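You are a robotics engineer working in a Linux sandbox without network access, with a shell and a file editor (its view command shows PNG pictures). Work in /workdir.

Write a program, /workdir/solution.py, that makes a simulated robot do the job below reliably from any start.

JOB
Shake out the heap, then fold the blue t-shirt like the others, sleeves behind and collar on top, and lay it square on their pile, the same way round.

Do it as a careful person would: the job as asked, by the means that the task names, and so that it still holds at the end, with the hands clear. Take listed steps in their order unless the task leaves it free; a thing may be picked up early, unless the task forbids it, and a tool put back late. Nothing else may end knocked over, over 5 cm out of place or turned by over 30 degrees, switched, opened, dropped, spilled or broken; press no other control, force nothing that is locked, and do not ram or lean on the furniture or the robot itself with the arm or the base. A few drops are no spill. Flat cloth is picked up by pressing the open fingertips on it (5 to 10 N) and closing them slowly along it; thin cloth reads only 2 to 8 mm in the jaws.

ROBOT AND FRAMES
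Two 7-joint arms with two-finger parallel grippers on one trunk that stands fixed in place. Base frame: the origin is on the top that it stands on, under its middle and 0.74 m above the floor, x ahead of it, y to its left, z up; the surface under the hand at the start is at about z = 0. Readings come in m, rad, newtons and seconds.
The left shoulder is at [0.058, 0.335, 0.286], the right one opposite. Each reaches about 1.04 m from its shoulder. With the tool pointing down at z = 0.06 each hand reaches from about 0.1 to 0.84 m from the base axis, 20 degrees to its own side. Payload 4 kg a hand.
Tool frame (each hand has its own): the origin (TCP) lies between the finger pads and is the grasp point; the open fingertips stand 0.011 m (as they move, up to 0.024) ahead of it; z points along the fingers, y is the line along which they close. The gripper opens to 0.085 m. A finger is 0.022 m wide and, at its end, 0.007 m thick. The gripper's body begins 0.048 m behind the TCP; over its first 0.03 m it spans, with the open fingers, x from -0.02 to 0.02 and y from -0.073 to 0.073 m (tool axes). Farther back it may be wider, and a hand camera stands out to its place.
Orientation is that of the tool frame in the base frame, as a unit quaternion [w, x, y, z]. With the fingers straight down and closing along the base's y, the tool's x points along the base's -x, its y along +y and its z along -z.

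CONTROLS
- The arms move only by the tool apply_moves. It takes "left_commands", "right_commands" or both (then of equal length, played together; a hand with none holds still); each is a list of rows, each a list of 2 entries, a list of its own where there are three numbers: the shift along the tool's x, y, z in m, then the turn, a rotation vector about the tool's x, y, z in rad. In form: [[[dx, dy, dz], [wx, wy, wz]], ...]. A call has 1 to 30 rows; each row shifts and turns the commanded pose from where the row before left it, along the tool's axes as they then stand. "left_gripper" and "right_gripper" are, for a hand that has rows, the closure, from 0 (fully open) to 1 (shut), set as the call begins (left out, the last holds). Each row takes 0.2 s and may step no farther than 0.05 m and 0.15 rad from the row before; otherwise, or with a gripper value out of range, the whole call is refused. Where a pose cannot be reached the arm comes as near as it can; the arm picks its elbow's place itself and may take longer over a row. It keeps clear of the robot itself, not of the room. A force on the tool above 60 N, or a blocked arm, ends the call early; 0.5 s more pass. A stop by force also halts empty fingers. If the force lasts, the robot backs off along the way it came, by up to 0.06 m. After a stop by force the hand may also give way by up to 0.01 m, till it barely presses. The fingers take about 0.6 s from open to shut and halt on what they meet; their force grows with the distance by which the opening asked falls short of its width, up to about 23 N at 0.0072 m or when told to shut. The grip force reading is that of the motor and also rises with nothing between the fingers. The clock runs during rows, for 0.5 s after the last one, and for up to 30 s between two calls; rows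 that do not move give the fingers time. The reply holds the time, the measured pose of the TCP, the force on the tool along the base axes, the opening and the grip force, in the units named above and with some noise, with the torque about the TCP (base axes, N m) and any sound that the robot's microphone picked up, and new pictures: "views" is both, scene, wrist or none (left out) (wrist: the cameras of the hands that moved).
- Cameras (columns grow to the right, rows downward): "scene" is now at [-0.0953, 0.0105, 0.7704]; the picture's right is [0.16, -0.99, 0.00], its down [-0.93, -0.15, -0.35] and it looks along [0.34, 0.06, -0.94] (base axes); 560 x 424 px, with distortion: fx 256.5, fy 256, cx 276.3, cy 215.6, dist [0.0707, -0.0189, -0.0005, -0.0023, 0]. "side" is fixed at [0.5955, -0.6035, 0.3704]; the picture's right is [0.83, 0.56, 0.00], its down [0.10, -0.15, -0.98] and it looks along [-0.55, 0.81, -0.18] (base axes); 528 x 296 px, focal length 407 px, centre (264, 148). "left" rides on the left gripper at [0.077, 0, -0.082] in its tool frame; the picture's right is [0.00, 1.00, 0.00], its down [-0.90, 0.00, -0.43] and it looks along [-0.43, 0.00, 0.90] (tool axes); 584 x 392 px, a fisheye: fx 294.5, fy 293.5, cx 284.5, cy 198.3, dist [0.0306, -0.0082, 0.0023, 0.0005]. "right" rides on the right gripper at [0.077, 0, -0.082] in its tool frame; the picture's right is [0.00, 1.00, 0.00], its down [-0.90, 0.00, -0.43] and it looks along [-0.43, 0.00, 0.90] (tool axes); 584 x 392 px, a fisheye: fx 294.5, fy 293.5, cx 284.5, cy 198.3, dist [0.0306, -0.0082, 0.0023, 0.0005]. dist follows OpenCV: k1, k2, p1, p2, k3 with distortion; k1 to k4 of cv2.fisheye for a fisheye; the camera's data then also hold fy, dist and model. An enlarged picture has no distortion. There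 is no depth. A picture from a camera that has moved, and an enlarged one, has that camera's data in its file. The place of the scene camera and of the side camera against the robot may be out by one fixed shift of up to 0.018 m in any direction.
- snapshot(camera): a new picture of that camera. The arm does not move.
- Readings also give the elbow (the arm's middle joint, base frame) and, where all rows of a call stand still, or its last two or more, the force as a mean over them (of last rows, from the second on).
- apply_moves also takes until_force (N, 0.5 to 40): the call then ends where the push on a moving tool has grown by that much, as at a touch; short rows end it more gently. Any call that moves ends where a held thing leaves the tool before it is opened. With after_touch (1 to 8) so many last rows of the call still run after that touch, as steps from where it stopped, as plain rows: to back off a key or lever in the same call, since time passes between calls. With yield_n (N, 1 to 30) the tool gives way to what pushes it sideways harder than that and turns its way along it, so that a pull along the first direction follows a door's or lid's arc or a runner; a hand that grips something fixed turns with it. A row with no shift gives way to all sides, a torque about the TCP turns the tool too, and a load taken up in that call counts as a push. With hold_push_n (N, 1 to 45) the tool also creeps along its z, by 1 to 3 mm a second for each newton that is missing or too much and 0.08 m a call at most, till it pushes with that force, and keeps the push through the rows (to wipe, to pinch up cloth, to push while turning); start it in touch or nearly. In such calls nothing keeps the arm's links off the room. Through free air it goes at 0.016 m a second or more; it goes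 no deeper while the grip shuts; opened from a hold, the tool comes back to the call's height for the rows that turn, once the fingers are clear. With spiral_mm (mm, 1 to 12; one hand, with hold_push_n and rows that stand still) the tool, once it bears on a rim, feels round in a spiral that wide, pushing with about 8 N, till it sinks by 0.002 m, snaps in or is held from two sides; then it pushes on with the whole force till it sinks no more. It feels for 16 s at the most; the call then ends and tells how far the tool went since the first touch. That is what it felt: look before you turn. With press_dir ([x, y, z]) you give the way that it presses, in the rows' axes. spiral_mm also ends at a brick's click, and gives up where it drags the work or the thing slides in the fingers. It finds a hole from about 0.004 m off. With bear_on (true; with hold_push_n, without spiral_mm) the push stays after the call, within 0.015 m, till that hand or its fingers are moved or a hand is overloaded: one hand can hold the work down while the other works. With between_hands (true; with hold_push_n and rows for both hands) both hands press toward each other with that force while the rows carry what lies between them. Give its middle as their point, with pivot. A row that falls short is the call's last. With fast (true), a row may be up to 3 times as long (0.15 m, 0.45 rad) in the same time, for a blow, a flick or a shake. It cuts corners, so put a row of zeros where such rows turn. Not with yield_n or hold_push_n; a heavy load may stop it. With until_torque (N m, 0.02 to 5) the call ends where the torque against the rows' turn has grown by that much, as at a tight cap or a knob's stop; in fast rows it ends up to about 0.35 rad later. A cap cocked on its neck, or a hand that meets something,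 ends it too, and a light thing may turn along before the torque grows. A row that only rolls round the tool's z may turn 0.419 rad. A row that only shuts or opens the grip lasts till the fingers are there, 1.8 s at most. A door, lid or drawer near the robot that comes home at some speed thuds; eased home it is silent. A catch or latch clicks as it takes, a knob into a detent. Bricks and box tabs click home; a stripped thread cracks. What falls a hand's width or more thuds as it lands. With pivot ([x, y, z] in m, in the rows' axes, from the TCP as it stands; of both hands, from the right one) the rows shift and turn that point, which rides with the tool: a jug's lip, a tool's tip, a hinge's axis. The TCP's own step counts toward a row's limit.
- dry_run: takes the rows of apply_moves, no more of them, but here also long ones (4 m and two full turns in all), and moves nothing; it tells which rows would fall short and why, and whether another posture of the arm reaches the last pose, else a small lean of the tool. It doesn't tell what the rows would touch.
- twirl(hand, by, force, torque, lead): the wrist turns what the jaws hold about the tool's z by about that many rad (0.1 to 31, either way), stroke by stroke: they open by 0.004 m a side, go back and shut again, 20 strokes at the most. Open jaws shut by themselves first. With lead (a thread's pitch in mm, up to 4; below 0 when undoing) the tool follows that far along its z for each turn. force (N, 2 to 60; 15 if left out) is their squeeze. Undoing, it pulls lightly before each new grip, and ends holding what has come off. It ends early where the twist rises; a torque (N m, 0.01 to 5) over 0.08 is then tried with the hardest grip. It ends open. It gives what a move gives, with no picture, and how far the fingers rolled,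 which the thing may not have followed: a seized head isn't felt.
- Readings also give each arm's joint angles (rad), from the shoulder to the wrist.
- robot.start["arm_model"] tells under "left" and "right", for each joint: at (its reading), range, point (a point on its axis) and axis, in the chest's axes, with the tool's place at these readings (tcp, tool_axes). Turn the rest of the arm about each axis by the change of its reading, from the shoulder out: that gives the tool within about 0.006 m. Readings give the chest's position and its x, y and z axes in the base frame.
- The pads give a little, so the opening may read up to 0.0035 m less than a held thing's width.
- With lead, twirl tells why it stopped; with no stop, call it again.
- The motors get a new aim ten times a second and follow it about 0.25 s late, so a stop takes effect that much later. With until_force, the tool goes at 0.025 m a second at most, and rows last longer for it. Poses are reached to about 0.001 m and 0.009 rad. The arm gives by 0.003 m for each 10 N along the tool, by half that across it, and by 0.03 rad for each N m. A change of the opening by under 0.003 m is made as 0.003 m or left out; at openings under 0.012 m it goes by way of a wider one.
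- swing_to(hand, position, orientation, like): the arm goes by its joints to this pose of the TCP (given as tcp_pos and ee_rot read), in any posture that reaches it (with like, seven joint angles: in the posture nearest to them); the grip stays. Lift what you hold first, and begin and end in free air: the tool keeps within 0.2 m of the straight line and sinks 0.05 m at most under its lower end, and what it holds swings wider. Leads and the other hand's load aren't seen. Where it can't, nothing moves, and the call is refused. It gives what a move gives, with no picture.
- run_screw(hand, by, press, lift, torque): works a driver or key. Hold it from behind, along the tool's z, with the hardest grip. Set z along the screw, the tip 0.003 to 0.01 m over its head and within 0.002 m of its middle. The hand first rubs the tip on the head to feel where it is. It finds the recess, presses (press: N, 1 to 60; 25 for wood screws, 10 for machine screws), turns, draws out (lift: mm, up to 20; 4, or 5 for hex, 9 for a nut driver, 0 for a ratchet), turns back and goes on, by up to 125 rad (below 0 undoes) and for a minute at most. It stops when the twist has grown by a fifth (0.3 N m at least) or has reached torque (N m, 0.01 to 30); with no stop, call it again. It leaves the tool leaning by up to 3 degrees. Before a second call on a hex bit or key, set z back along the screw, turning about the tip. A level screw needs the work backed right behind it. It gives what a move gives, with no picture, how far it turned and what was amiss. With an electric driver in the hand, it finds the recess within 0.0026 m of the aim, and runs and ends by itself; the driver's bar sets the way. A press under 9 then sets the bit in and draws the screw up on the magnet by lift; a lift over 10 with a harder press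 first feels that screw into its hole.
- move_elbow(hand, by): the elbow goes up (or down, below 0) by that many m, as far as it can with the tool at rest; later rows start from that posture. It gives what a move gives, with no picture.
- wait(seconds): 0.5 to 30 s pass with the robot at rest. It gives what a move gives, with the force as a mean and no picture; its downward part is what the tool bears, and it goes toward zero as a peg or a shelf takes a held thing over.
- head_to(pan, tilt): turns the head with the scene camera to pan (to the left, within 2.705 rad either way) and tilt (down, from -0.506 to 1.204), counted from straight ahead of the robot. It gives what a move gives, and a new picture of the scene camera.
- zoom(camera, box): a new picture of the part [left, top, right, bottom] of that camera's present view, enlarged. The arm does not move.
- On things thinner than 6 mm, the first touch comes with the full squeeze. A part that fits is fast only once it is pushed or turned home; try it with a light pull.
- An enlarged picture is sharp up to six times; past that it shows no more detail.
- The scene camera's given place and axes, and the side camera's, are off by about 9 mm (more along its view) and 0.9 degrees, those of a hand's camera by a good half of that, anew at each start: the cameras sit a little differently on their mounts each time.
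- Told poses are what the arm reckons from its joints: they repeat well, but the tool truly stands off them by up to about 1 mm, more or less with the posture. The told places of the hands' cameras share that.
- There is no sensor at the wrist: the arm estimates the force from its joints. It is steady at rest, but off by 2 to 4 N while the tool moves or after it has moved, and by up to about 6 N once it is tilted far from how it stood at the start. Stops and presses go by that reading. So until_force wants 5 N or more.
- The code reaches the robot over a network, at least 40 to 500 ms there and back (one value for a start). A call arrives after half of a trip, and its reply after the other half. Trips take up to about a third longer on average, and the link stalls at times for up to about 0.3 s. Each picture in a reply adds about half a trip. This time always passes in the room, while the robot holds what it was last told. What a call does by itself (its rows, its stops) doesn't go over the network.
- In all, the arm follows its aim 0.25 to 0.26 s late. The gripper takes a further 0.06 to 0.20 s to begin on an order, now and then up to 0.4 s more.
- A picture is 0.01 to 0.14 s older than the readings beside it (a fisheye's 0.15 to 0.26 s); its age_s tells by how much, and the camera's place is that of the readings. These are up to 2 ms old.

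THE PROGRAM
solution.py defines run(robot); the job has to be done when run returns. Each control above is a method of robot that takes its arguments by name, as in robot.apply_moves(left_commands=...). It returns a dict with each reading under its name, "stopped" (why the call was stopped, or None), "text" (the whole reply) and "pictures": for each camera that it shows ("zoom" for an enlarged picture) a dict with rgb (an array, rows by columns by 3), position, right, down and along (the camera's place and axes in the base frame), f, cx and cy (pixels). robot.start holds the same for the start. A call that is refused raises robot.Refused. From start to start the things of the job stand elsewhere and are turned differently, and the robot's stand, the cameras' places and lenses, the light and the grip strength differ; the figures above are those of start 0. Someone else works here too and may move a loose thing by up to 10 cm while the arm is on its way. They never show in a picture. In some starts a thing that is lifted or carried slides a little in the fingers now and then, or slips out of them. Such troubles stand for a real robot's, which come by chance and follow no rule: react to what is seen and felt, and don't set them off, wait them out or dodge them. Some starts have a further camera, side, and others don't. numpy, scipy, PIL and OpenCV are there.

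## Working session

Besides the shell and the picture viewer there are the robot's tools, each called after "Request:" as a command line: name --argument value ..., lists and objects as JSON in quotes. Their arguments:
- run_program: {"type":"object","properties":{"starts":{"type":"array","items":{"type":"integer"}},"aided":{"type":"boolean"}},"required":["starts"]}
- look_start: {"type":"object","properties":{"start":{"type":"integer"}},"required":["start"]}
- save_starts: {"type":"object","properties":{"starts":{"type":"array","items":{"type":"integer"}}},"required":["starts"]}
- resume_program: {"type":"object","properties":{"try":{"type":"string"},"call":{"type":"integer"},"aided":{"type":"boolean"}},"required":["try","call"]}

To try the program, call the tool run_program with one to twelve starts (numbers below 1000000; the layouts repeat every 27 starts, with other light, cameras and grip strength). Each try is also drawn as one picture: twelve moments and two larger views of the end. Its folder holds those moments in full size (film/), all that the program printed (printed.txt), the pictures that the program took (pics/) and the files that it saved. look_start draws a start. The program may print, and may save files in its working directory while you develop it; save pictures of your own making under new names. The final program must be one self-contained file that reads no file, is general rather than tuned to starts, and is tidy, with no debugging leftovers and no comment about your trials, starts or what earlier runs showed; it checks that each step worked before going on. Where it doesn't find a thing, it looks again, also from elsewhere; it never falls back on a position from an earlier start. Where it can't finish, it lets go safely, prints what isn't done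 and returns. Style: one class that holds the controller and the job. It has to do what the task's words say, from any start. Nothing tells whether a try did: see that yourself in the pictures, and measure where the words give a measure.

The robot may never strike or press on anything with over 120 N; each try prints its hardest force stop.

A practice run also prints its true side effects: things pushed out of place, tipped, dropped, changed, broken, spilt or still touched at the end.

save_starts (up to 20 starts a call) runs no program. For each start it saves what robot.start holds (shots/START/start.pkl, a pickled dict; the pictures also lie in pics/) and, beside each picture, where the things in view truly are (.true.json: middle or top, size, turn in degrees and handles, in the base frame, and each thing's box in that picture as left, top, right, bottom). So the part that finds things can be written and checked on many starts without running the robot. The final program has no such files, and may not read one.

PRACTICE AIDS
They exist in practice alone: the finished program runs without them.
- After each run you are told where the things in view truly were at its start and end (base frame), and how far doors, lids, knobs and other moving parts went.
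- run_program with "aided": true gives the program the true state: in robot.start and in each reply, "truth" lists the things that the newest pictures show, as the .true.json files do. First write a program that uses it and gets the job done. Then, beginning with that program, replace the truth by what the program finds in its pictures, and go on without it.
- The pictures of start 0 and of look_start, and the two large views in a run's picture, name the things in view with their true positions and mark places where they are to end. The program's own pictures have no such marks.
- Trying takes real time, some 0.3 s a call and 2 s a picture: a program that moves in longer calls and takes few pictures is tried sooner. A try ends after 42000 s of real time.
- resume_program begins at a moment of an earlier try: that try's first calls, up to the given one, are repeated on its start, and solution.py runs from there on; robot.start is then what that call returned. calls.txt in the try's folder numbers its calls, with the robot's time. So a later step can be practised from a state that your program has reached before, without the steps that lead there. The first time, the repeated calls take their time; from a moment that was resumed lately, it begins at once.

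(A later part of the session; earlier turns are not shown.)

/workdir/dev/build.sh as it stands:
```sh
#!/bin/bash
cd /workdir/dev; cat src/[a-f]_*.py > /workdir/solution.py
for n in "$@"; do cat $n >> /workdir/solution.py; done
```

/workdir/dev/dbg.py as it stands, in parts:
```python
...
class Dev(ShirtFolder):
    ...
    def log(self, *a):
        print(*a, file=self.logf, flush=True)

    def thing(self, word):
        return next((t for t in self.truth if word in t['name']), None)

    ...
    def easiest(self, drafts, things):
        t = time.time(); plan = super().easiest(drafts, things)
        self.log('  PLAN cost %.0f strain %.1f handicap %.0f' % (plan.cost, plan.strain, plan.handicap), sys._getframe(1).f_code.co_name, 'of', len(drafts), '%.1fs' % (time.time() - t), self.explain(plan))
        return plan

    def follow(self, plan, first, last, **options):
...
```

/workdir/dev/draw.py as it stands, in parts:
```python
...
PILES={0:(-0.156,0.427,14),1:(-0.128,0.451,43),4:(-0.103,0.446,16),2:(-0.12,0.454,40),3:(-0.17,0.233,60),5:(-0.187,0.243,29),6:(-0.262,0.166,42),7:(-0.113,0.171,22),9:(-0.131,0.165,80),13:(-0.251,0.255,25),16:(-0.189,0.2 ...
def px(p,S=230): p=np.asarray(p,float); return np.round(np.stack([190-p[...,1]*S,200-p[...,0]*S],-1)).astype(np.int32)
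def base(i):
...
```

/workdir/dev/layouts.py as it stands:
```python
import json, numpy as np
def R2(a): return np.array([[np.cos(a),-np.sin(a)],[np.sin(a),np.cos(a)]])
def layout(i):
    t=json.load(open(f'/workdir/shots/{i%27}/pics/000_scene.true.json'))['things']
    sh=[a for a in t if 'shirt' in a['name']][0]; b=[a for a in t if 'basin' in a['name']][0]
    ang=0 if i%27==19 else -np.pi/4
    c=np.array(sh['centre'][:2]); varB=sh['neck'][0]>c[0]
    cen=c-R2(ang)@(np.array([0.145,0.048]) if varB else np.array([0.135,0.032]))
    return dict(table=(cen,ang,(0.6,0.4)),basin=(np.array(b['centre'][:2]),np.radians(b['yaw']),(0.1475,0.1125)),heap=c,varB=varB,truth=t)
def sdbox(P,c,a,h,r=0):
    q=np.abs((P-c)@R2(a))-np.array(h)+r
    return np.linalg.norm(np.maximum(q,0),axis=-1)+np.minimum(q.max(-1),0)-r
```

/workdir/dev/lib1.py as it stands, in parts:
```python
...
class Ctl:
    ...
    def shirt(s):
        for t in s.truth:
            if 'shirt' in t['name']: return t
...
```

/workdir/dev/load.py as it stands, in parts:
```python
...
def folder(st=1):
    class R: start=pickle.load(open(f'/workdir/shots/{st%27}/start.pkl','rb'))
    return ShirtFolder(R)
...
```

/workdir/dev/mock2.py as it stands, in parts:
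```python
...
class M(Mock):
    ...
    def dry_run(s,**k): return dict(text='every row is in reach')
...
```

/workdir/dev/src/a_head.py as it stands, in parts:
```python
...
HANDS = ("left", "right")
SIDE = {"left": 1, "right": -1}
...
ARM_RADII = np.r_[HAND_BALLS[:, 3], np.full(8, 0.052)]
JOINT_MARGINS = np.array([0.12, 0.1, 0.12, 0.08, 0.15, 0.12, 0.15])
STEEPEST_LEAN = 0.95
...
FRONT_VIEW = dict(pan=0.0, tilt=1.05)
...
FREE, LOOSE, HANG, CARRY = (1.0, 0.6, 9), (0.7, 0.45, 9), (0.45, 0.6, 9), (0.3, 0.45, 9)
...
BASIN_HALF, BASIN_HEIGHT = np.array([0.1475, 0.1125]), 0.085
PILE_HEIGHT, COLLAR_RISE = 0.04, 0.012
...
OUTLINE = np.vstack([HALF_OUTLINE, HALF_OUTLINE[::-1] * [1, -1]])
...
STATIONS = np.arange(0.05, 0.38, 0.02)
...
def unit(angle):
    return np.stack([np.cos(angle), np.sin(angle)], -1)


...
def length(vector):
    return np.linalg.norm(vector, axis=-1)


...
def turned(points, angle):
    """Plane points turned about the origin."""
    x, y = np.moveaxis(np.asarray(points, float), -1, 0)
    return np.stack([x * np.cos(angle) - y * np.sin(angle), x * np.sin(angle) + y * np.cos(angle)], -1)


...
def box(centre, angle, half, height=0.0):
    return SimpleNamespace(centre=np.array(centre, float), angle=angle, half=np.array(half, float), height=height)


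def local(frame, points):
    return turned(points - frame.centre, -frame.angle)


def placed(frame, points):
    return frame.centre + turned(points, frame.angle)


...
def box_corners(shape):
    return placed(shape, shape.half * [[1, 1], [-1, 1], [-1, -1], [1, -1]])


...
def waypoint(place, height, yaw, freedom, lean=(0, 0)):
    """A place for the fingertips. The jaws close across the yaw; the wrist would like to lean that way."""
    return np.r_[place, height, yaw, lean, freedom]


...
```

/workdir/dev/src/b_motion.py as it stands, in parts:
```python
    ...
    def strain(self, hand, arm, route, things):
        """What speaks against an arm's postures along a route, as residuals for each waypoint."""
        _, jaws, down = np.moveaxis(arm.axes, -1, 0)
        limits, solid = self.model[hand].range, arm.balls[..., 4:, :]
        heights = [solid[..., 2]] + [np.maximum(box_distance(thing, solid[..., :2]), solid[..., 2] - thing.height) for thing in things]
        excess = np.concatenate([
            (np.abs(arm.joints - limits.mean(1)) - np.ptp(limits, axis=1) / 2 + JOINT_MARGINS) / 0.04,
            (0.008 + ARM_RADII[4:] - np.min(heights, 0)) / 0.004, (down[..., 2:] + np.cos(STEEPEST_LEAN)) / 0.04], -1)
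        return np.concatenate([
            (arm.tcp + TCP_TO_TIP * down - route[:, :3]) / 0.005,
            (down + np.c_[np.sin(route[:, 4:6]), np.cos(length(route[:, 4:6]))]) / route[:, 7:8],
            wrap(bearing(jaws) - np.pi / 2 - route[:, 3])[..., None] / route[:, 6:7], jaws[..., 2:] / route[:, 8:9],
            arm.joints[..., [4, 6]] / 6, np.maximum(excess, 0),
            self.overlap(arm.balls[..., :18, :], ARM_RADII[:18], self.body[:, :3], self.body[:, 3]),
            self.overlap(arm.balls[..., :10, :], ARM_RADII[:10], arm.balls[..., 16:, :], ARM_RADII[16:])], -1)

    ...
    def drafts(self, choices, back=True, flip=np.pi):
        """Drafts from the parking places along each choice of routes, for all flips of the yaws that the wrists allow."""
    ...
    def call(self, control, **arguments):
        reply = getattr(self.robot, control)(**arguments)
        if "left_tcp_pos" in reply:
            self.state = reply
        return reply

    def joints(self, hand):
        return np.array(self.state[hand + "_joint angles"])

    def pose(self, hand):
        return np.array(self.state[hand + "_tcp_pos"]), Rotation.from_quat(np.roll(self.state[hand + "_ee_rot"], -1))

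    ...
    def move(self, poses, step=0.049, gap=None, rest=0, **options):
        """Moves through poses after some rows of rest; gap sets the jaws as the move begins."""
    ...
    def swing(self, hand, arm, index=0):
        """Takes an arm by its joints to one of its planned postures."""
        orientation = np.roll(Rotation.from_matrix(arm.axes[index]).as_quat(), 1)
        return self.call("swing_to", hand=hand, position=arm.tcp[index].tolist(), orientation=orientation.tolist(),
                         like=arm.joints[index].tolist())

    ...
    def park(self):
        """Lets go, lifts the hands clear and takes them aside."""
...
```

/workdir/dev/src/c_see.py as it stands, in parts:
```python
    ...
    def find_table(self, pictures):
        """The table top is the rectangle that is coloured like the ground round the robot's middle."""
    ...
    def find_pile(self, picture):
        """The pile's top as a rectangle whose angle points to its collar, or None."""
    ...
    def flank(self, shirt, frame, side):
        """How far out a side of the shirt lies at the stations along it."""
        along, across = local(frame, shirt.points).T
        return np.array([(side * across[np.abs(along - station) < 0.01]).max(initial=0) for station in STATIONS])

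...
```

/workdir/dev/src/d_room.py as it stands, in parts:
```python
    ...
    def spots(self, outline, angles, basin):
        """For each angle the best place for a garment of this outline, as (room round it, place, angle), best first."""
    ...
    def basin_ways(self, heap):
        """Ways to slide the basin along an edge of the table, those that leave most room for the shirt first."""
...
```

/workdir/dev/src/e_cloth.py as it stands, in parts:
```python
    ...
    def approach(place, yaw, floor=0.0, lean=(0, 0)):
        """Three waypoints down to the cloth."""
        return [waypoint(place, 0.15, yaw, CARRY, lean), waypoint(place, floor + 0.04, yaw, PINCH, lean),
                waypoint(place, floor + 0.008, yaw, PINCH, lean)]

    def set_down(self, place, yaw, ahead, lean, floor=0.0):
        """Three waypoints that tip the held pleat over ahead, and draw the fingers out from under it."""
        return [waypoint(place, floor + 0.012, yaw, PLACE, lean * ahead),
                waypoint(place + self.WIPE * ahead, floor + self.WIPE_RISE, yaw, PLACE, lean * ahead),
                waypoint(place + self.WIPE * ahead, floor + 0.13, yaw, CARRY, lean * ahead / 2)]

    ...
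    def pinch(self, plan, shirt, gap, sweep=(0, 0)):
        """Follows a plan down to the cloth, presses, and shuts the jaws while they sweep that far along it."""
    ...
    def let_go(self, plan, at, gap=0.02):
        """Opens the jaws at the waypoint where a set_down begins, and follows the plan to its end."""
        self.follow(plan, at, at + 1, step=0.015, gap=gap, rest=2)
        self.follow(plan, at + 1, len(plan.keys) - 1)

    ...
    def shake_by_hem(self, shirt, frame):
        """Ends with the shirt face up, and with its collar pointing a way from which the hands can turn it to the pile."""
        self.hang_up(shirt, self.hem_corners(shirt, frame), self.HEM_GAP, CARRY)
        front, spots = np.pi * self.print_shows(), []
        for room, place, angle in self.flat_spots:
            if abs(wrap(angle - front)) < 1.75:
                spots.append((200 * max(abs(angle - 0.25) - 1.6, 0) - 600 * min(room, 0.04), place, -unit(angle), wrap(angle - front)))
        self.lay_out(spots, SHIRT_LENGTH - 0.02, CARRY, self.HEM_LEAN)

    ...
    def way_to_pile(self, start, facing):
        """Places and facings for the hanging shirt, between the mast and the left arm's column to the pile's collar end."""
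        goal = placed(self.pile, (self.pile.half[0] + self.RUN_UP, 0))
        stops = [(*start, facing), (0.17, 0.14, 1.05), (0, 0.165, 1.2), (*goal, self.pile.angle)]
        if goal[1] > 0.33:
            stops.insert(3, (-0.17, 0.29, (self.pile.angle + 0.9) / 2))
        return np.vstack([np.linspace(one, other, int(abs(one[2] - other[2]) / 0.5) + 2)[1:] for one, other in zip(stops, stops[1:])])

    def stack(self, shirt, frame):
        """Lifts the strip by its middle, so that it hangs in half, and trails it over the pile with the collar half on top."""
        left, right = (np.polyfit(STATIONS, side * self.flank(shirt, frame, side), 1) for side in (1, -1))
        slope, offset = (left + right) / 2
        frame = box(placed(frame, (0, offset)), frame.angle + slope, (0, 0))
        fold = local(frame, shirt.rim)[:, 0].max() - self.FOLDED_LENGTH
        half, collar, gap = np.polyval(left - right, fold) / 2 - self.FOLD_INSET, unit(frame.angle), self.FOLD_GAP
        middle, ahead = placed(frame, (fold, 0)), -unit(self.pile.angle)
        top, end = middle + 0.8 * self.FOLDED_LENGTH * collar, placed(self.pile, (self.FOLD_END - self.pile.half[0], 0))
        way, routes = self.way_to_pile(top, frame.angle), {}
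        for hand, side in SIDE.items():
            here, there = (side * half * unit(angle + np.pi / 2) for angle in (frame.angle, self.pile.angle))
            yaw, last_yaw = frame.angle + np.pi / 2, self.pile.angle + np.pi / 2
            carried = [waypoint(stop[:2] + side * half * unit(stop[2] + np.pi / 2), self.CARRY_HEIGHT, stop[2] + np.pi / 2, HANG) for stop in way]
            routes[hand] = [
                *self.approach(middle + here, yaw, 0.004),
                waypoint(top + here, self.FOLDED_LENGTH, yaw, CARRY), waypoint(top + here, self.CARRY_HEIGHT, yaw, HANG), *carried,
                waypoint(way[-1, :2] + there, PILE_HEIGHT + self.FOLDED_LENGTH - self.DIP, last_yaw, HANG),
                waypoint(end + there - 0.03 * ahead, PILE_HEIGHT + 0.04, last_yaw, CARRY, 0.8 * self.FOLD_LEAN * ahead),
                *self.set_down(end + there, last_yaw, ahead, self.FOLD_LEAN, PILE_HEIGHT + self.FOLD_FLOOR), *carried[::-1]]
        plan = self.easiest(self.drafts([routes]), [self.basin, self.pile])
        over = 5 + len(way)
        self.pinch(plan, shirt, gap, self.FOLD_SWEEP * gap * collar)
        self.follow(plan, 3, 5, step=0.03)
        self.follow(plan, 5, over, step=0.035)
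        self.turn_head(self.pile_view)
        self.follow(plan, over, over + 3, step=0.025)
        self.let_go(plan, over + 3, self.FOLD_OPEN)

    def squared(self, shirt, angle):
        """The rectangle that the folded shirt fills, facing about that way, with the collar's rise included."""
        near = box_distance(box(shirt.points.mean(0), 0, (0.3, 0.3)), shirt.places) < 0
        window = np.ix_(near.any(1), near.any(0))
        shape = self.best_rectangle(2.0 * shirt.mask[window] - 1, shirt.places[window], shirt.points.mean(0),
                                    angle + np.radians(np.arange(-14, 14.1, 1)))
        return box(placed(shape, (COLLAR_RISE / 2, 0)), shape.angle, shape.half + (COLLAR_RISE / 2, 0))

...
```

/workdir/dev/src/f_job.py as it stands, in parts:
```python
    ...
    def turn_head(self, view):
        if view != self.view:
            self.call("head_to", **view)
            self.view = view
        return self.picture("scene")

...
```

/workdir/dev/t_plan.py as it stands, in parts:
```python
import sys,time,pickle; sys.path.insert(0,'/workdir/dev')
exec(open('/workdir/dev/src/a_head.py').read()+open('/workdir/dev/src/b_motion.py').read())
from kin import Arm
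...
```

```bash
cd /workdir/dev; cat > all2.sh <<'E'
#!/bin/bash
export OMP_NUM_THREADS=1 OPENBLAS_NUM_THREADS=1
one(){ for st in "$@"; do out=$(python3 mock2.py $st | grep -E "ERR|^\[" | grep -vE "on pile"); echo "$st $(grep 'PLAN cost' /tmp/mock$st.txt | grep -v close_ups | awk '{printf "%s:%s ",substr($8,1,3),$3}') short $(grep -c SHORT /tmp/mock$st.txt) miss $(grep -c MISS /tmp/mock$st.txt) $(grep LAID /tmp/mock$st.txt | tail -1) hcp $(grep 'PLAN.*lay_out' /tmp/mock$st.txt | tail -1 | awk '{print $7}') $out"; done; }
one 0 1 2 3 4 5 6 7 9 11 13 > /tmp/o1 & one 16 19 20 24 25 26 54 60 61 73 > /tmp/o2; wait; cat /tmp/o1 /tmp/o2
E
FACE=1 ./all2.sh; grep -h "PLAN.*stack" /tmp/mock{0,2,3,4,5,6,7,9,13,16,19,24,25}.txt;  FACE=0 ./all2.sh
```

```text
0 bas:7 han:24 lay:32 han:6 lay:39 tuc:28 tuc:11 sta:111 bas:7  short 0 miss 0   LAID 0.37 -0.17 98 hcp -22 
1 bas:8 han:14 lay:35 han:5 lay:49 tuc:24 tuc:11 sta:50 bas:8  short 0 miss 0   LAID 0.41 -0.23 98 hcp -24 
2 bas:6 han:20 lay:24 han:11 lay:49 tuc:31 tuc:11 sta:50 bas:6  short 0 miss 0   LAID 0.35 -0.19 98 hcp -13 
3 bas:5 han:21 lay:24 han:10 lay:40 tuc:10 tuc:22 sta:149 bas:5  short 0 miss 0   LAID 0.35 0.03 -83 hcp 20 
4 bas:7 han:14 lay:33 han:5 lay:49 tuc:24 tuc:11 sta:217 bas:7  short 0 miss 1   LAID 0.41 -0.23 97 hcp -24 
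5 bas:6 han:17 lay:21 han:10 lay:42 tuc:10 tuc:24 sta:140 bas:6  short 0 miss 0   LAID 0.35 0.09 -82 hcp 8 
6 bas:5 han:35 lay:26 han:10 lay:40 tuc:10 tuc:19 sta:117 bas:5  short 0 miss 0   LAID 0.35 -0.01 -83 hcp 25 
7 bas:4 han:22 lay:23 han:10 lay:47 tuc:10 tuc:22 sta:101 bas:4  short 0 miss 0   LAID 0.35 0.03 -83 hcp 20 
9 bas:6 han:17 lay:21 han:10 lay:42 tuc:10 tuc:24 sta:157 bas:6  short 0 miss 0   LAID 0.35 0.09 -82 hcp 8 
11 bas:10 han:17 lay:37 han:6 lay:50 tuc:26 tuc:11 sta:62 bas:10  short 0 miss 0   LAID 0.39 -0.23 98 hcp -15 
13 bas:6 han:21 lay:22 han:10 lay:39 tuc:10 tuc:22 sta:114 bas:6  short 0 miss 0   LAID 0.35 0.03 -83 hcp 20 
16 bas:5 han:17 lay:23 han:10 lay:43 tuc:11 tuc:24 sta:148 bas:5  short 0 miss 0   LAID 0.35 0.09 -82 hcp 8 
19 bas:7 han:15 lay:34 han:5 lay:42 tuc:24 tuc:11 sta:89 bas:7  short 0 miss 0   LAID 0.41 -0.15 98 hcp -24 
20 bas:7 han:24 lay:32 han:6 lay:39 tuc:28 tuc:11 sta:80 bas:7  short 0 miss 0   LAID 0.37 -0.17 98 hcp -22 
24 bas:4 han:13 lay:20 han:10 lay:42 tuc:11 tuc:24 sta:161 bas:4  short 0 miss 0   LAID 0.35 0.09 -83 hcp 8 
25 bas:11 han:16 lay:37 han:6 lay:48 tuc:26 tuc:11 sta:55 bas:11  short 0 miss 0   LAID 0.39 -0.23 98 hcp -15 
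26 bas:5 han:24 lay:25 han:10 lay:39 tuc:10 tuc:22 sta:83 bas:5  short 0 miss 0   LAID 0.35 0.03 -83 hcp 20 
54 bas:7 han:24 lay:32 han:6 lay:39 tuc:28 tuc:11 sta:111 bas:7  short 0 miss 0   LAID 0.37 -0.17 98 hcp -22 
60 bas:5 han:35 lay:26 han:10 lay:40 tuc:10 tuc:19 sta:117 bas:5  short 0 miss 0   LAID 0.35 -0.01 -83 hcp 25 
61 bas:4 han:22 lay:23 han:10 lay:47 tuc:10 tuc:22 sta:101 bas:4  short 0 miss 0   LAID 0.35 0.03 -83 hcp 20 
73 bas:7 han:15 lay:34 han:5 lay:42 tuc:24 tuc:11 sta:89 bas:7  short 0 miss 0   LAID 0.41 -0.15 98 hcp -24 
  PLAN cost 111 strain 30.3 handicap 0 stack of 4 8.5s {'llean': '4@15', 'rpos': '14@12', 'rlean': '22@15', 'ryaw': '10@12', 'rbody': '9@12', 'smooth': 43}
  PLAN cost 50 strain 2.7 handicap 0 stack of 4 6.9s {'rlean': '10@14', 'smooth': 28}
  PLAN cost 149 strain 13.0 handicap 0 stack of 1 3.9s {'llean': '14@2', 'lyaw': '11@2', 'lroll': '5@12', 'rlean': '32@17', 'ryaw': '11@1', 'smooth': 67}
  PLAN cost 217 strain 98.0 handicap 0 stack of 4 8.7s {'llean': '4@12', 'rpos': '59@12', 'rlean': '15@15', 'ryaw': '28@12', 'rbody': '39@12', 'smooth': 62}
  PLAN cost 140 strain 17.9 handicap 0 stack of 1 3.6s {'llean': '13@2', 'lyaw': '8@25', 'lroll': '4@3', 'rlean': '43@17', 'ryaw': '9@4', 'smooth': 58}
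  PLAN cost 117 strain 22.8 handicap 0 stack of 2 5.9s {'llean': '8@16', 'lroll': '4@1', 'rlean': '55@16', 'rroll': '9@3', 'smooth': 36}
  PLAN cost 101 strain 16.0 handicap 0 stack of 2 6.2s {'llean': '7@13', 'rlean': '38@17', 'rroll': '10@3', 'smooth': 35}
  PLAN cost 157 strain 31.3 handicap 0 stack of 1 3.6s {'llean': '14@16', 'lyaw': '8@23', 'lroll': '5@12', 'rpos': '11@16', 'rlean': '31@16', 'ryaw': '13@4', 'rbody': '6@16', 'smooth': 62}
  PLAN cost 114 strain 19.9 handicap 0 stack of 2 6.0s {'llean': '6@4', 'lroll': '4@1', 'rlean': '50@17', 'rroll': '11@3', 'smooth': 37}
  PLAN cost 148 strain 13.4 handicap 0 stack of 1 3.5s {'llean': '12@2', 'lyaw': '10@25', 'lroll': '6@12', 'rlean': '35@17', 'ryaw': '12@4', 'smooth': 67}
  PLAN cost 89 strain 17.5 handicap 0 stack of 4 6.4s {'llean': '10@14', 'lyaw': '4@16', 'lroll': '4@12', 'rpos': '4@14', 'rlean': '27@14', 'smooth': 33}
  PLAN cost 161 strain 16.4 handicap 0 stack of 1 3.4s {'lpos': '9@19', 'llean': '16@2', 'lyaw': '12@2', 'lbody': '6@19', 'rlean': '37@17', 'ryaw': '13@4', 'smooth': 58}
  PLAN cost 55 strain 2.9 handicap 0 stack of 4 7.1s {'llean': '4@14', 'rlean': '9@14', 'rroll': '5@12', 'smooth': 29}
0 bas:7 han:24 lay:32 han:6 lay:36 tuc:17 tuc:13 sta:134 bas:7  short 0 miss 1   LAID 0.25 -0.15 52 hcp -24 
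1 bas:8 han:14 lay:35 han:5 lay:32 tuc:13 tuc:16 sta:151 bas:8  short 0 miss 4   LAID 0.27 0.15 -52 hcp -24 
2 bas:6 han:20 lay:24 han:11 lay:37 tuc:12 tuc:25 sta:145 bas:6  short 0 miss 0   LAID 0.26 0.19 -67 hcp -22 
3 bas:5 han:21 lay:24 han:10 lay:35 tuc:23 tuc:22 sta:61 bas:5  short 0 miss 0   LAID 0.21 -0.29 37 hcp -11 
4 bas:7 han:14 lay:33 han:5 lay:34 tuc:13 tuc:16 sta:466 bas:7  short 0 miss 2   LAID 0.27 0.15 -52 hcp -24 
5 bas:6 han:17 lay:21 han:10 lay:33 tuc:20 tuc:20 sta:78 bas:6  short 0 miss 0   LAID 0.21 -0.25 37 hcp -24 
6 bas:5 han:35 lay:26 han:10 lay:36 tuc:22 tuc:32 sta:98 bas:5  short 0 miss 0   LAID 0.19 -0.28 23 hcp -0 
7 bas:4 han:22 lay:23 han:10 lay:35 tuc:23 tuc:22 sta:76 bas:4  short 0 miss 0   LAID 0.21 -0.29 37 hcp -12 
9 bas:6 han:17 lay:21 han:10 lay:33 tuc:20 tuc:20 sta:81 bas:6  short 0 miss 0   LAID 0.21 -0.25 38 hcp -24 
11 bas:10 han:17 lay:37 han:6 lay:35 tuc:20 tuc:15 sta:65 bas:10  short 0 miss 0   LAID 0.23 -0.21 52 hcp -24 
13 bas:6 han:21 lay:22 han:10 lay:35 tuc:23 tuc:22 sta:90 bas:6  short 0 miss 0   LAID 0.21 -0.29 37 hcp -12 
16 bas:5 han:17 lay:23 han:10 lay:34 tuc:20 tuc:20 sta:66 bas:5  short 0 miss 0   LAID 0.21 -0.25 37 hcp -24 
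19 bas:7 han:15 lay:34 han:5 lay:34 tuc:15 tuc:12 sta:90 bas:7  short 0 miss 0   LAID 0.27 -0.11 52 hcp -24 
20 bas:7 han:24 lay:32 han:6 lay:35 tuc:15 tuc:21 sta:142 bas:7  short 0 miss 1   LAID 0.23 0.23 -52 hcp -24 
24 bas:4 han:13 lay:20 han:10 lay:33 tuc:20 tuc:20 sta:89 bas:4  short 0 miss 0   LAID 0.21 -0.25 37 hcp -24 
25 bas:11 han:16 lay:37 han:6 lay:33 tuc:20 tuc:15 sta:63 bas:11  short 0 miss 0   LAID 0.23 -0.21 52 hcp -24 
26 bas:5 han:24 lay:25 han:10 lay:35 tuc:23 tuc:23 sta:59 bas:5  short 0 miss 0   LAID 0.21 -0.29 37 hcp -12 
54 bas:7 han:24 lay:32 han:6 lay:36 tuc:17 tuc:13 sta:134 bas:7  short 0 miss 1   LAID 0.25 -0.15 52 hcp -24 
60 bas:5 han:35 lay:26 han:10 lay:36 tuc:22 tuc:32 sta:98 bas:5  short 0 miss 0   LAID 0.19 -0.28 23 hcp -0 
61 bas:4 han:22 lay:23 han:10 lay:35 tuc:23 tuc:22 sta:76 bas:4  short 0 miss 0   LAID 0.21 -0.29 37 hcp -12 
73 bas:7 han:15 lay:34 han:5 lay:34 tuc:15 tuc:12 sta:90 bas:7  short 0 miss 0   LAID 0.27 -0.11 52 hcp -24 
```

```bash
cd /workdir/dev; cat > t_spots.py <<'E'
from draw import *
ims=[]
for i in (0,2,3,6,9,25):
    f=folder(i); L=layout(i); f.table=box(*L['table']); x,y,a=PILES[i]; f.pile=box((x,y),np.radians(a),(0.11,0.089),0.04); f.basin=box(*L['basin'],0.085)
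    heap=L['heap']+turned(unit(np.arange(0,6.28,0.2))*[0.078,0.115],L['table'][1]+np.pi/4)
    f.basin=f.basin_ways(heap)[0][-1]
    sp=f.spots(OUTLINE,np.radians(np.arange(-172.5,180,15)),f.basin)
    print(i,[(round(np.degrees(a)),round(1000*r)) for r,p,a in sorted(sp,key=lambda s:s[2])])
    im=base(i); cv2.polylines(im,[px(box_corners(f.basin))],True,(0,150,0),2)
    for r,p,a in sp:
        if round(np.degrees(a)) in (-83,-82,97,98,37,38): cv2.polylines(im,[px(p+turned(OUTLINE,a))],True,(255,0,0) if a<0 else (0,0,255) if a>1 else (0,0,0),1)
    ims.append(im)
print(f.model['left'].range)
cv2.imwrite('/tmp/a.png',cv2.resize(np.vstack([np.hstack(ims[i:i+3]) for i in (0,3)]),None,fx=1.3,fy=1.3))
E
python3 t_spots.py
```

```text
0 [(-172, 30), (-158, 35), (-142, 42), (-128, 35), (-112, 25), (-98, 29), (-82, 39), (-68, 52), (-53, 54), (-38, 28), (-22, 25), (-7, 30), (7, 40), (22, 37), (38, 29), (53, 41), (68, 50), (82, 40), (98, 36), (112, 27), (128, 38), (142, 41), (158, 37), (172, 26)]
2 [(-172, 25), (-158, 34), (-142, 42), (-128, 35), (-112, 12), (-98, 24), (-82, 39), (-68, 37), (-53, 25), (-38, 14), (-22, 23), (-7, 30), (7, 40), (22, 37), (38, 25), (53, 33), (68, 44), (82, 33), (98, 22), (112, 18), (128, 22), (142, 25), (158, 9), (172, 11)]
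3 [(-172, 0), (-158, 9), (-142, 16), (-128, 13), (-112, -7), (-98, -7), (-82, -3), (-68, 20), (-53, 32), (-38, 33), (-22, 12), (-7, -3), (7, 2), (22, 20), (38, 19), (53, 12), (68, 9), (82, 7), (98, 19), (112, 28), (128, 23), (142, 18), (158, 10), (172, 4)]
6 [(-172, -16), (-158, -10), (-142, -5), (-128, -8), (-112, -25), (-98, -22), (-82, -12), (-68, 6), (-53, 22), (-38, 12), (-22, -7), (-7, -16), (7, -9), (22, 1), (38, -3), (53, -9), (68, -12), (82, -6), (98, 3), (112, 7), (128, 2), (142, -4), (158, -13), (172, -17)]
9 [(-172, 21), (-158, 20), (-142, 38), (-128, 32), (-112, 15), (-98, 10), (-82, 17), (-68, 35), (-53, 47), (-38, 44), (-22, 35), (-7, 21), (7, 19), (22, 36), (38, 42), (53, 34), (68, 31), (82, 19), (98, 32), (112, 36), (128, 40), (142, 39), (158, 28), (172, 17)]
25 [(-172, 32), (-158, 32), (-142, 40), (-128, 37), (-112, 22), (-98, 30), (-82, 39), (-68, 52), (-53, 44), (-38, 34), (-22, 38), (-7, 41), (7, 33), (22, 24), (38, 31), (53, 54), (68, 53), (82, 35), (98, 25), (112, 30), (128, 35), (142, 41), (158, 34), (172, 26)]
[[-3.05433  3.05433]
 [-2.19911  2.19911]
 [-3.05433  3.05433]
 [ 0.03491  2.53073]
 [-3.05433  3.05433]
 [-2.04204  2.04204]
 [-3.05433  3.05433]]
```

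View /tmp/a.png

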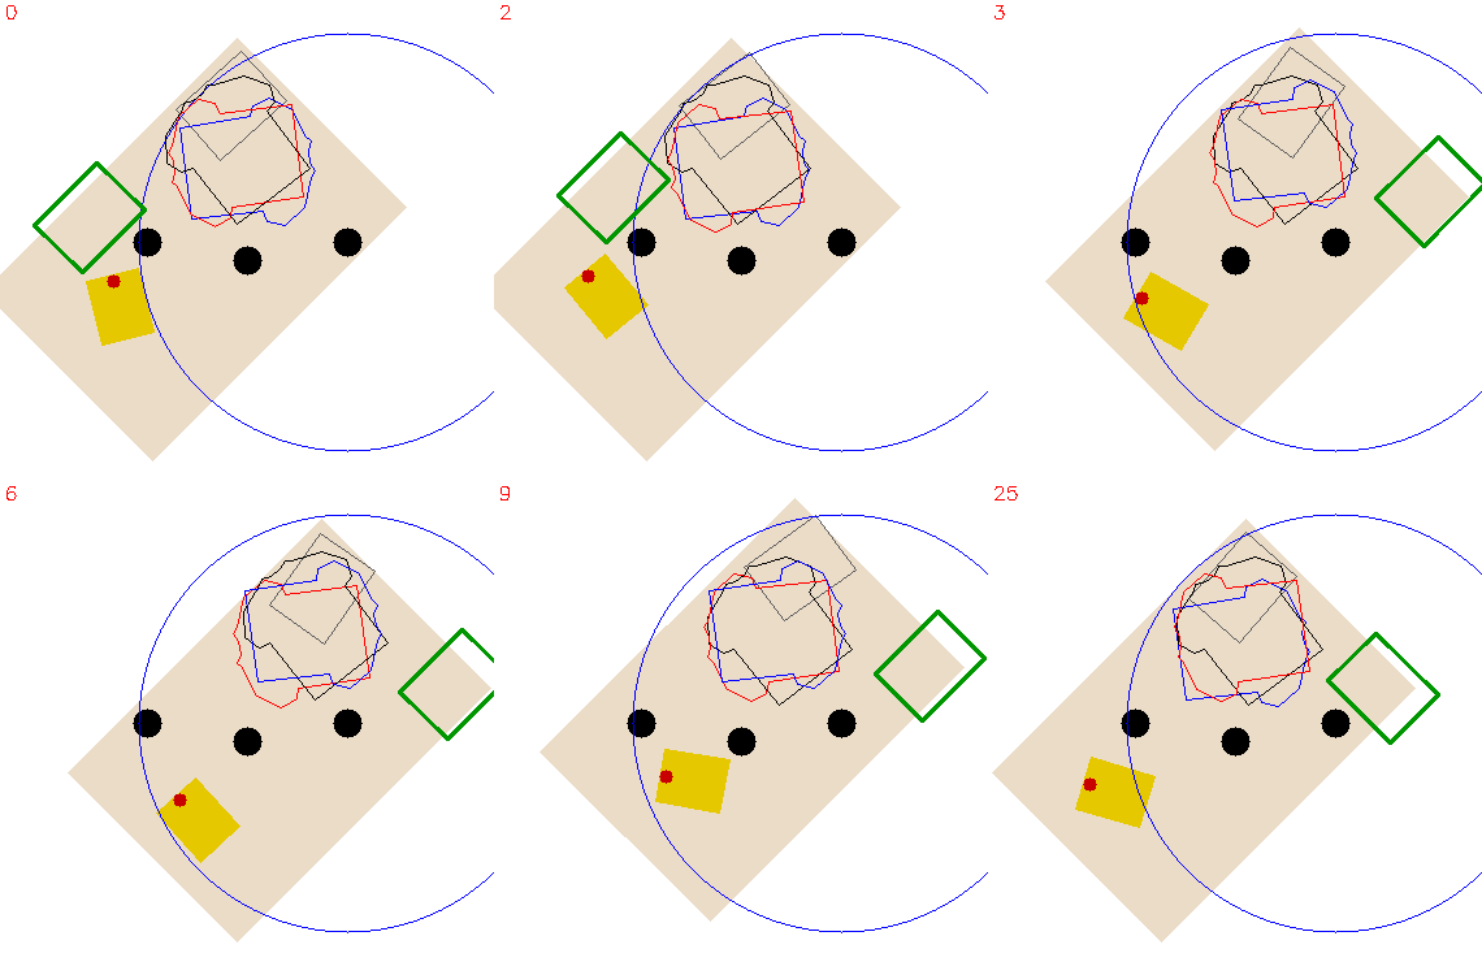

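```bash
cd /workdir/dev; python3 - <<'E'
def sub(path, a, b, n=1):
    s=open(path).read(); assert s.count(a)>=1,(path,a); open(path,'w').write(s.replace(a,b) if n==0 else s.replace(a,b,n))
sub('src/e_cloth.py','200 * max(abs(angle - 0.25) - 1.6, 0) - 600 * min(room, 0.04)','60 * max(0.4 - angle, 0) + 300 * max(angle - 1.9, 0) - 600 * min(room, 0.04)')
s=open('src/e_cloth.py').read()
a=s.index('    def stack('); b=s.index('    def squared(')
s=s[:a]+'''    def stacking_plan(self, middle, angle, half):
        """A plan for both hands from the strip's middle to the pile and back; also the waypoint where the trailing begins."""
        top, ahead = middle + 0.8 * self.FOLDED_LENGTH * unit(angle), -unit(self.pile.angle)
        end, way, routes = placed(self.pile, (self.FOLD_END - self.pile.half[0], 0)), self.way_to_pile(top, angle), {}
        for hand, side in SIDE.items():
            yaw, last_yaw = angle + np.pi / 2, self.pile.angle + np.pi / 2
            here, there = side * half * unit(yaw), side * half * unit(last_yaw)
            carried = [waypoint(stop[:2] + side * half * unit(stop[2] + np.pi / 2), self.CARRY_HEIGHT, stop[2] + np.pi / 2, HANG) for stop in way]
            routes[hand] = [
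                *self.approach(middle + here, yaw, 0.004),
                waypoint(top + here, self.FOLDED_LENGTH, yaw, CARRY), waypoint(top + here, self.CARRY_HEIGHT, yaw, HANG), *carried,
                waypoint(way[-1, :2] + there, PILE_HEIGHT + self.FOLDED_LENGTH - self.DIP, last_yaw, HANG),
                waypoint(end + there - 0.03 * ahead, PILE_HEIGHT + 0.04, last_yaw, CARRY, 0.8 * self.FOLD_LEAN * ahead),
                *self.set_down(end + there, last_yaw, ahead, self.FOLD_LEAN, PILE_HEIGHT + self.FOLD_FLOOR), *carried[-2::-1]]
        return self.easiest(self.drafts([routes]), [self.basin, self.pile]), 5 + len(way)

    def stack(self, shirt, frame):
        """Lifts the strip by its middle, so that it hangs in half, and trails it over the pile with the collar half on top."""
        left, right = (np.polyfit(STATIONS, side * self.flank(shirt, frame, side), 1) for side in (1, -1))
        slope, offset = (left + right) / 2
        frame = box(placed(frame, (0, offset)), frame.angle + slope, (0, 0))
        fold = local(frame, shirt.rim)[:, 0].max() - self.FOLDED_LENGTH
        plan, over = self.stacking_plan(placed(frame, (fold, 0)), frame.angle, np.polyval(left - right, fold) / 2 - self.FOLD_INSET)
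        self.pinch(plan, shirt, self.FOLD_GAP, self.FOLD_SWEEP * self.FOLD_GAP * unit(frame.angle))
        self.follow(plan, 3, 5, step=0.03)
        self.follow(plan, 5, over, step=0.035)
        self.turn_head(self.pile_view)
        self.follow(plan, over, over + 3, step=0.025)
        self.let_go(plan, over + 3, self.FOLD_OPEN)

'''+s[b:]
open('src/e_cloth.py','w').write(s)
E
./build.sh dbg.py x2.py; FACE=1 ./all2.sh; grep -h "PLAN.*lay_out" /tmp/mock{3,6,9}.txt
```

```text
0 bas:7 han:24 lay:32 han:6 lay:39 tuc:28 tuc:11 sta:94 bas:7  short 0 miss 0   LAID 0.37 -0.17 98 hcp -22 
1 bas:8 han:14 lay:35 han:5 lay:49 tuc:24 tuc:11 sta:47 bas:8  short 0 miss 0   LAID 0.41 -0.23 98 hcp -24 
2 bas:6 han:20 lay:24 han:11 lay:49 tuc:31 tuc:11 sta:45 bas:6  short 0 miss 0   LAID 0.35 -0.19 98 hcp -13 
3 bas:5 han:21 lay:24 han:10 lay:77 tuc:17 tuc:10 sta:57 bas:5  short 0 miss 0   LAID 0.42 -0.33 113 hcp 2 
4 bas:7 han:14 lay:33 han:5 lay:49 tuc:24 tuc:11 sta:194 bas:7  short 0 miss 0   LAID 0.41 -0.23 97 hcp -24 
5 bas:6 han:17 lay:21 han:10 lay:79 tuc:17 tuc:10 sta:72 bas:6  short 0 miss 0   LAID 0.44 -0.29 113 hcp -3 
6 bas:5 han:35 lay:26 han:10 lay:119 tuc:22 tuc:10 sta:94 bas:5  short 0 miss 0   LAID 0.37 -0.39 97 hcp -2 
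7 bas:4 han:22 lay:23 han:10 lay:77 tuc:17 tuc:10 sta:70 bas:4  short 0 miss 0   LAID 0.42 -0.33 112 hcp 1 
9 bas:6 han:17 lay:21 han:10 lay:79 tuc:17 tuc:10 sta:75 bas:6  short 0 miss 0   LAID 0.44 -0.29 113 hcp -3 
11 bas:10 han:17 lay:37 han:6 lay:50 tuc:26 tuc:11 sta:58 bas:10  short 0 miss 0   LAID 0.39 -0.23 98 hcp -15 
13 bas:6 han:21 lay:22 han:10 lay:77 tuc:16 tuc:10 sta:83 bas:6  short 0 miss 0   LAID 0.42 -0.33 113 hcp 2 
16 bas:5 han:17 lay:23 han:10 lay:79 tuc:17 tuc:10 sta:61 bas:5  short 0 miss 0   LAID 0.44 -0.29 112 hcp -3 
19 bas:7 han:15 lay:34 han:5 lay:42 tuc:24 tuc:11 sta:86 bas:7  short 0 miss 0   LAID 0.41 -0.15 98 hcp -24 
20 bas:7 han:24 lay:32 han:6 lay:39 tuc:28 tuc:11 sta:69 bas:7  short 0 miss 0   LAID 0.37 -0.17 98 hcp -22 
24 bas:4 han:13 lay:20 han:10 lay:79 tuc:17 tuc:10 sta:77 bas:4  short 0 miss 0   LAID 0.44 -0.29 113 hcp -3 
25 bas:11 han:16 lay:37 han:6 lay:48 tuc:26 tuc:11 sta:47 bas:11  short 0 miss 0   LAID 0.39 -0.23 98 hcp -15 
26 bas:5 han:24 lay:25 han:10 lay:77 tuc:17 tuc:10 sta:53 bas:5  short 0 miss 0   LAID 0.42 -0.33 113 hcp 1 
54 bas:7 han:24 lay:32 han:6 lay:39 tuc:28 tuc:11 sta:94 bas:7  short 0 miss 0   LAID 0.37 -0.17 98 hcp -22 
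60 bas:5 han:35 lay:26 han:10 lay:119 tuc:22 tuc:10 sta:94 bas:5  short 0 miss 0   LAID 0.37 -0.39 97 hcp -2 
61 bas:4 han:22 lay:23 han:10 lay:77 tuc:17 tuc:10 sta:70 bas:4  short 0 miss 0   LAID 0.42 -0.33 112 hcp 1 
73 bas:7 han:15 lay:34 han:5 lay:42 tuc:24 tuc:11 sta:86 bas:7  short 0 miss 0   LAID 0.41 -0.15 98 hcp -24 
  PLAN cost 24 strain 2.0 handicap -25 lay_out of 5 0.8s {'smooth': 12}
  PLAN cost 77 strain 16.6 handicap 2 lay_out of 5 1.6s {'llean': '44@7', 'lyaw': '6@3', 'lroll': '5@7', 'smooth': 16}
  PLAN cost 26 strain 2.3 handicap -14 lay_out of 5 0.8s {'smooth': 11}
  PLAN cost 119 strain 21.4 handicap -2 lay_out of 5 0.7s {'llean': '63@7', 'lyaw': '12@3', 'lroll': '5@7', 'rlean': '7@7', 'smooth': 27}
  PLAN cost 21 strain 1.7 handicap -29 lay_out of 5 0.6s {'smooth': 9}
  PLAN cost 79 strain 15.6 handicap -3 lay_out of 5 1.4s {'llean': '44@7', 'lyaw': '6@3', 'lroll': '5@7', 'smooth': 16}
```

```bash
cd /workdir/dev; python3 - <<'E'
def sub(path, a, b, n=1):
    s=open(path).read(); assert s.count(a)>=1,(path,a); open(path,'w').write(s.replace(a,b) if n==0 else s.replace(a,b,n))
sub('src/a_head.py','JOINT_MARGINS = np.array([0.12, 0.1, 0.12, 0.08, 0.15, 0.12, 0.15])','JOINT_MARGINS = np.array([[0.12, 0.1, 0.12, 0.35, 0.15, 0.12, 0.15], [-0.12, -0.1, -0.12, -0.08, -0.15, -0.12, -0.15]]).T')
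sub('src/b_motion.py','limits, solid = self.model[hand].range,','limits, solid = self.model[hand].range + JOINT_MARGINS,')
sub('src/b_motion.py','np.ptp(limits, axis=1) / 2 + JOINT_MARGINS) / 0.04','np.ptp(limits, axis=1) / 2) / 0.04')
sub('src/b_motion.py','- route[:, :3]) / 0.005,','- route[:, :3]) / 0.003,')
E
cat > x3.py <<'E'


def trial(f, robot):
    f.park(); views = [f.turn_head(FRONT_VIEW)]
    for pan in (2.0, -2.0, 1.0, -1.0, 2.7):
        f.pile_view = dict(pan=pan, tilt=1.2); views.append(f.turn_head(f.pile_view)); f.table = f.find_table(views); f.pile = f.find_pile(views[-1])
        if f.pile: break
    f.call('wait', seconds=0.5); t = f.thing('yellow'); f.log('table', f.table, 'pile', f.pile, t)
    print('PILE', f.st % 27, f.pile.centre.round(3), round(np.degrees(f.pile.angle)), t and t['centre'])
    f.basin = box((0.26, -0.9), 0, BASIN_HALF, 0.085)
    plan, over = f.stacking_plan(np.array([0.36, 0.0]), np.radians(98 if f.st % 2 else 45), 0.074)
    f.log(plan.keys, over)
    probes = []
    def probe(hand, target, name):
        p, R = f.pose(hand); d = np.r_[np.array(target) - p[:2], 0]; d /= length(d)
        rows = [[R.inv().apply(d * 0.005).tolist(), [0, 0, 0]]] * 30
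        r = robot.dry_run(**{hand + '_commands': rows}); f.log('PROBE', name, hand, r['text'][:700])
        probes.append(dict(name=name, hand=hand, d=d, q={h: f.joints(h) for h in HANDS}, text=r['text']))
        pickle.dump(probes, open('probes.pkl', 'wb'))
    for h, a in plan.arms.items(): f.swing(h, a, plan.keys[5])
    f.move({h: [] for h in HANDS}, rest=1, gap=0.008)
    for k in range(5, len(plan.keys) - 1):
        f.follow(plan, k, k + 1, **(dict(views='scene') if k in (over - 1, over, over + 2) else {}))
        if k < over + 3 and (k >= over - 2):
            probe('right', (0.06, 0.335), 'col%d' % (k + 1 - over)); probe('right', (0, 0), 'mast%d' % (k + 1 - over))
        if k in (5, over + 2): probe('left', f.pose('right')[0][:2], 'hands'); probe('left', (0.06, 0.335), 'own')
    print('through', round(plan.cost))
E
./build.sh dbg.py x3.py; sed -i 's/^    ns\[.Dev.\]=D/    ns["Dev"]=D/' mock2.py; python3 mock2.py 27; tail -5 /tmp/mock27.txt | cut -c1-200
```

```text
PILE 0 [-0.147  0.424] 14 None
through 150
real 7 clock 47.3
     l tip [0.18, 0.172, 0.29] yaw/lean [-0.19, -0.05, -0.13] F 0 gap 0.008 0 [1.2, -0.2, 0.1, 2.0, 0.1, 1.4, 2.2]
     r tip [0.3254, 0.1439, 0.29] yaw/lean [5.87, -0.03, -0.04] F 0 gap 0.008 0 [0.7, 0.6, -0.8, 1.1, 0.5, 1.5, 1.4]
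29 apply_moves[20] follow<follow<trial clock 47.3 real 0/7 
     l tip [0.3299, 0.54, 0.23] yaw/lean [1.43, -0.03, -0.18] F 0 gap 0.008 0 [0.4, 0.1, 1.0, 2.0, 0.1, 1.0, 2.2]
     r tip [0.33, -0.54, 0.23] yaw/lean [4.39, 0.14, 0.05] F 0 gap 0.008 0 [-0.8, 0.2, -0.4, 1.8, 0.2, 1.2, 1.7]
```

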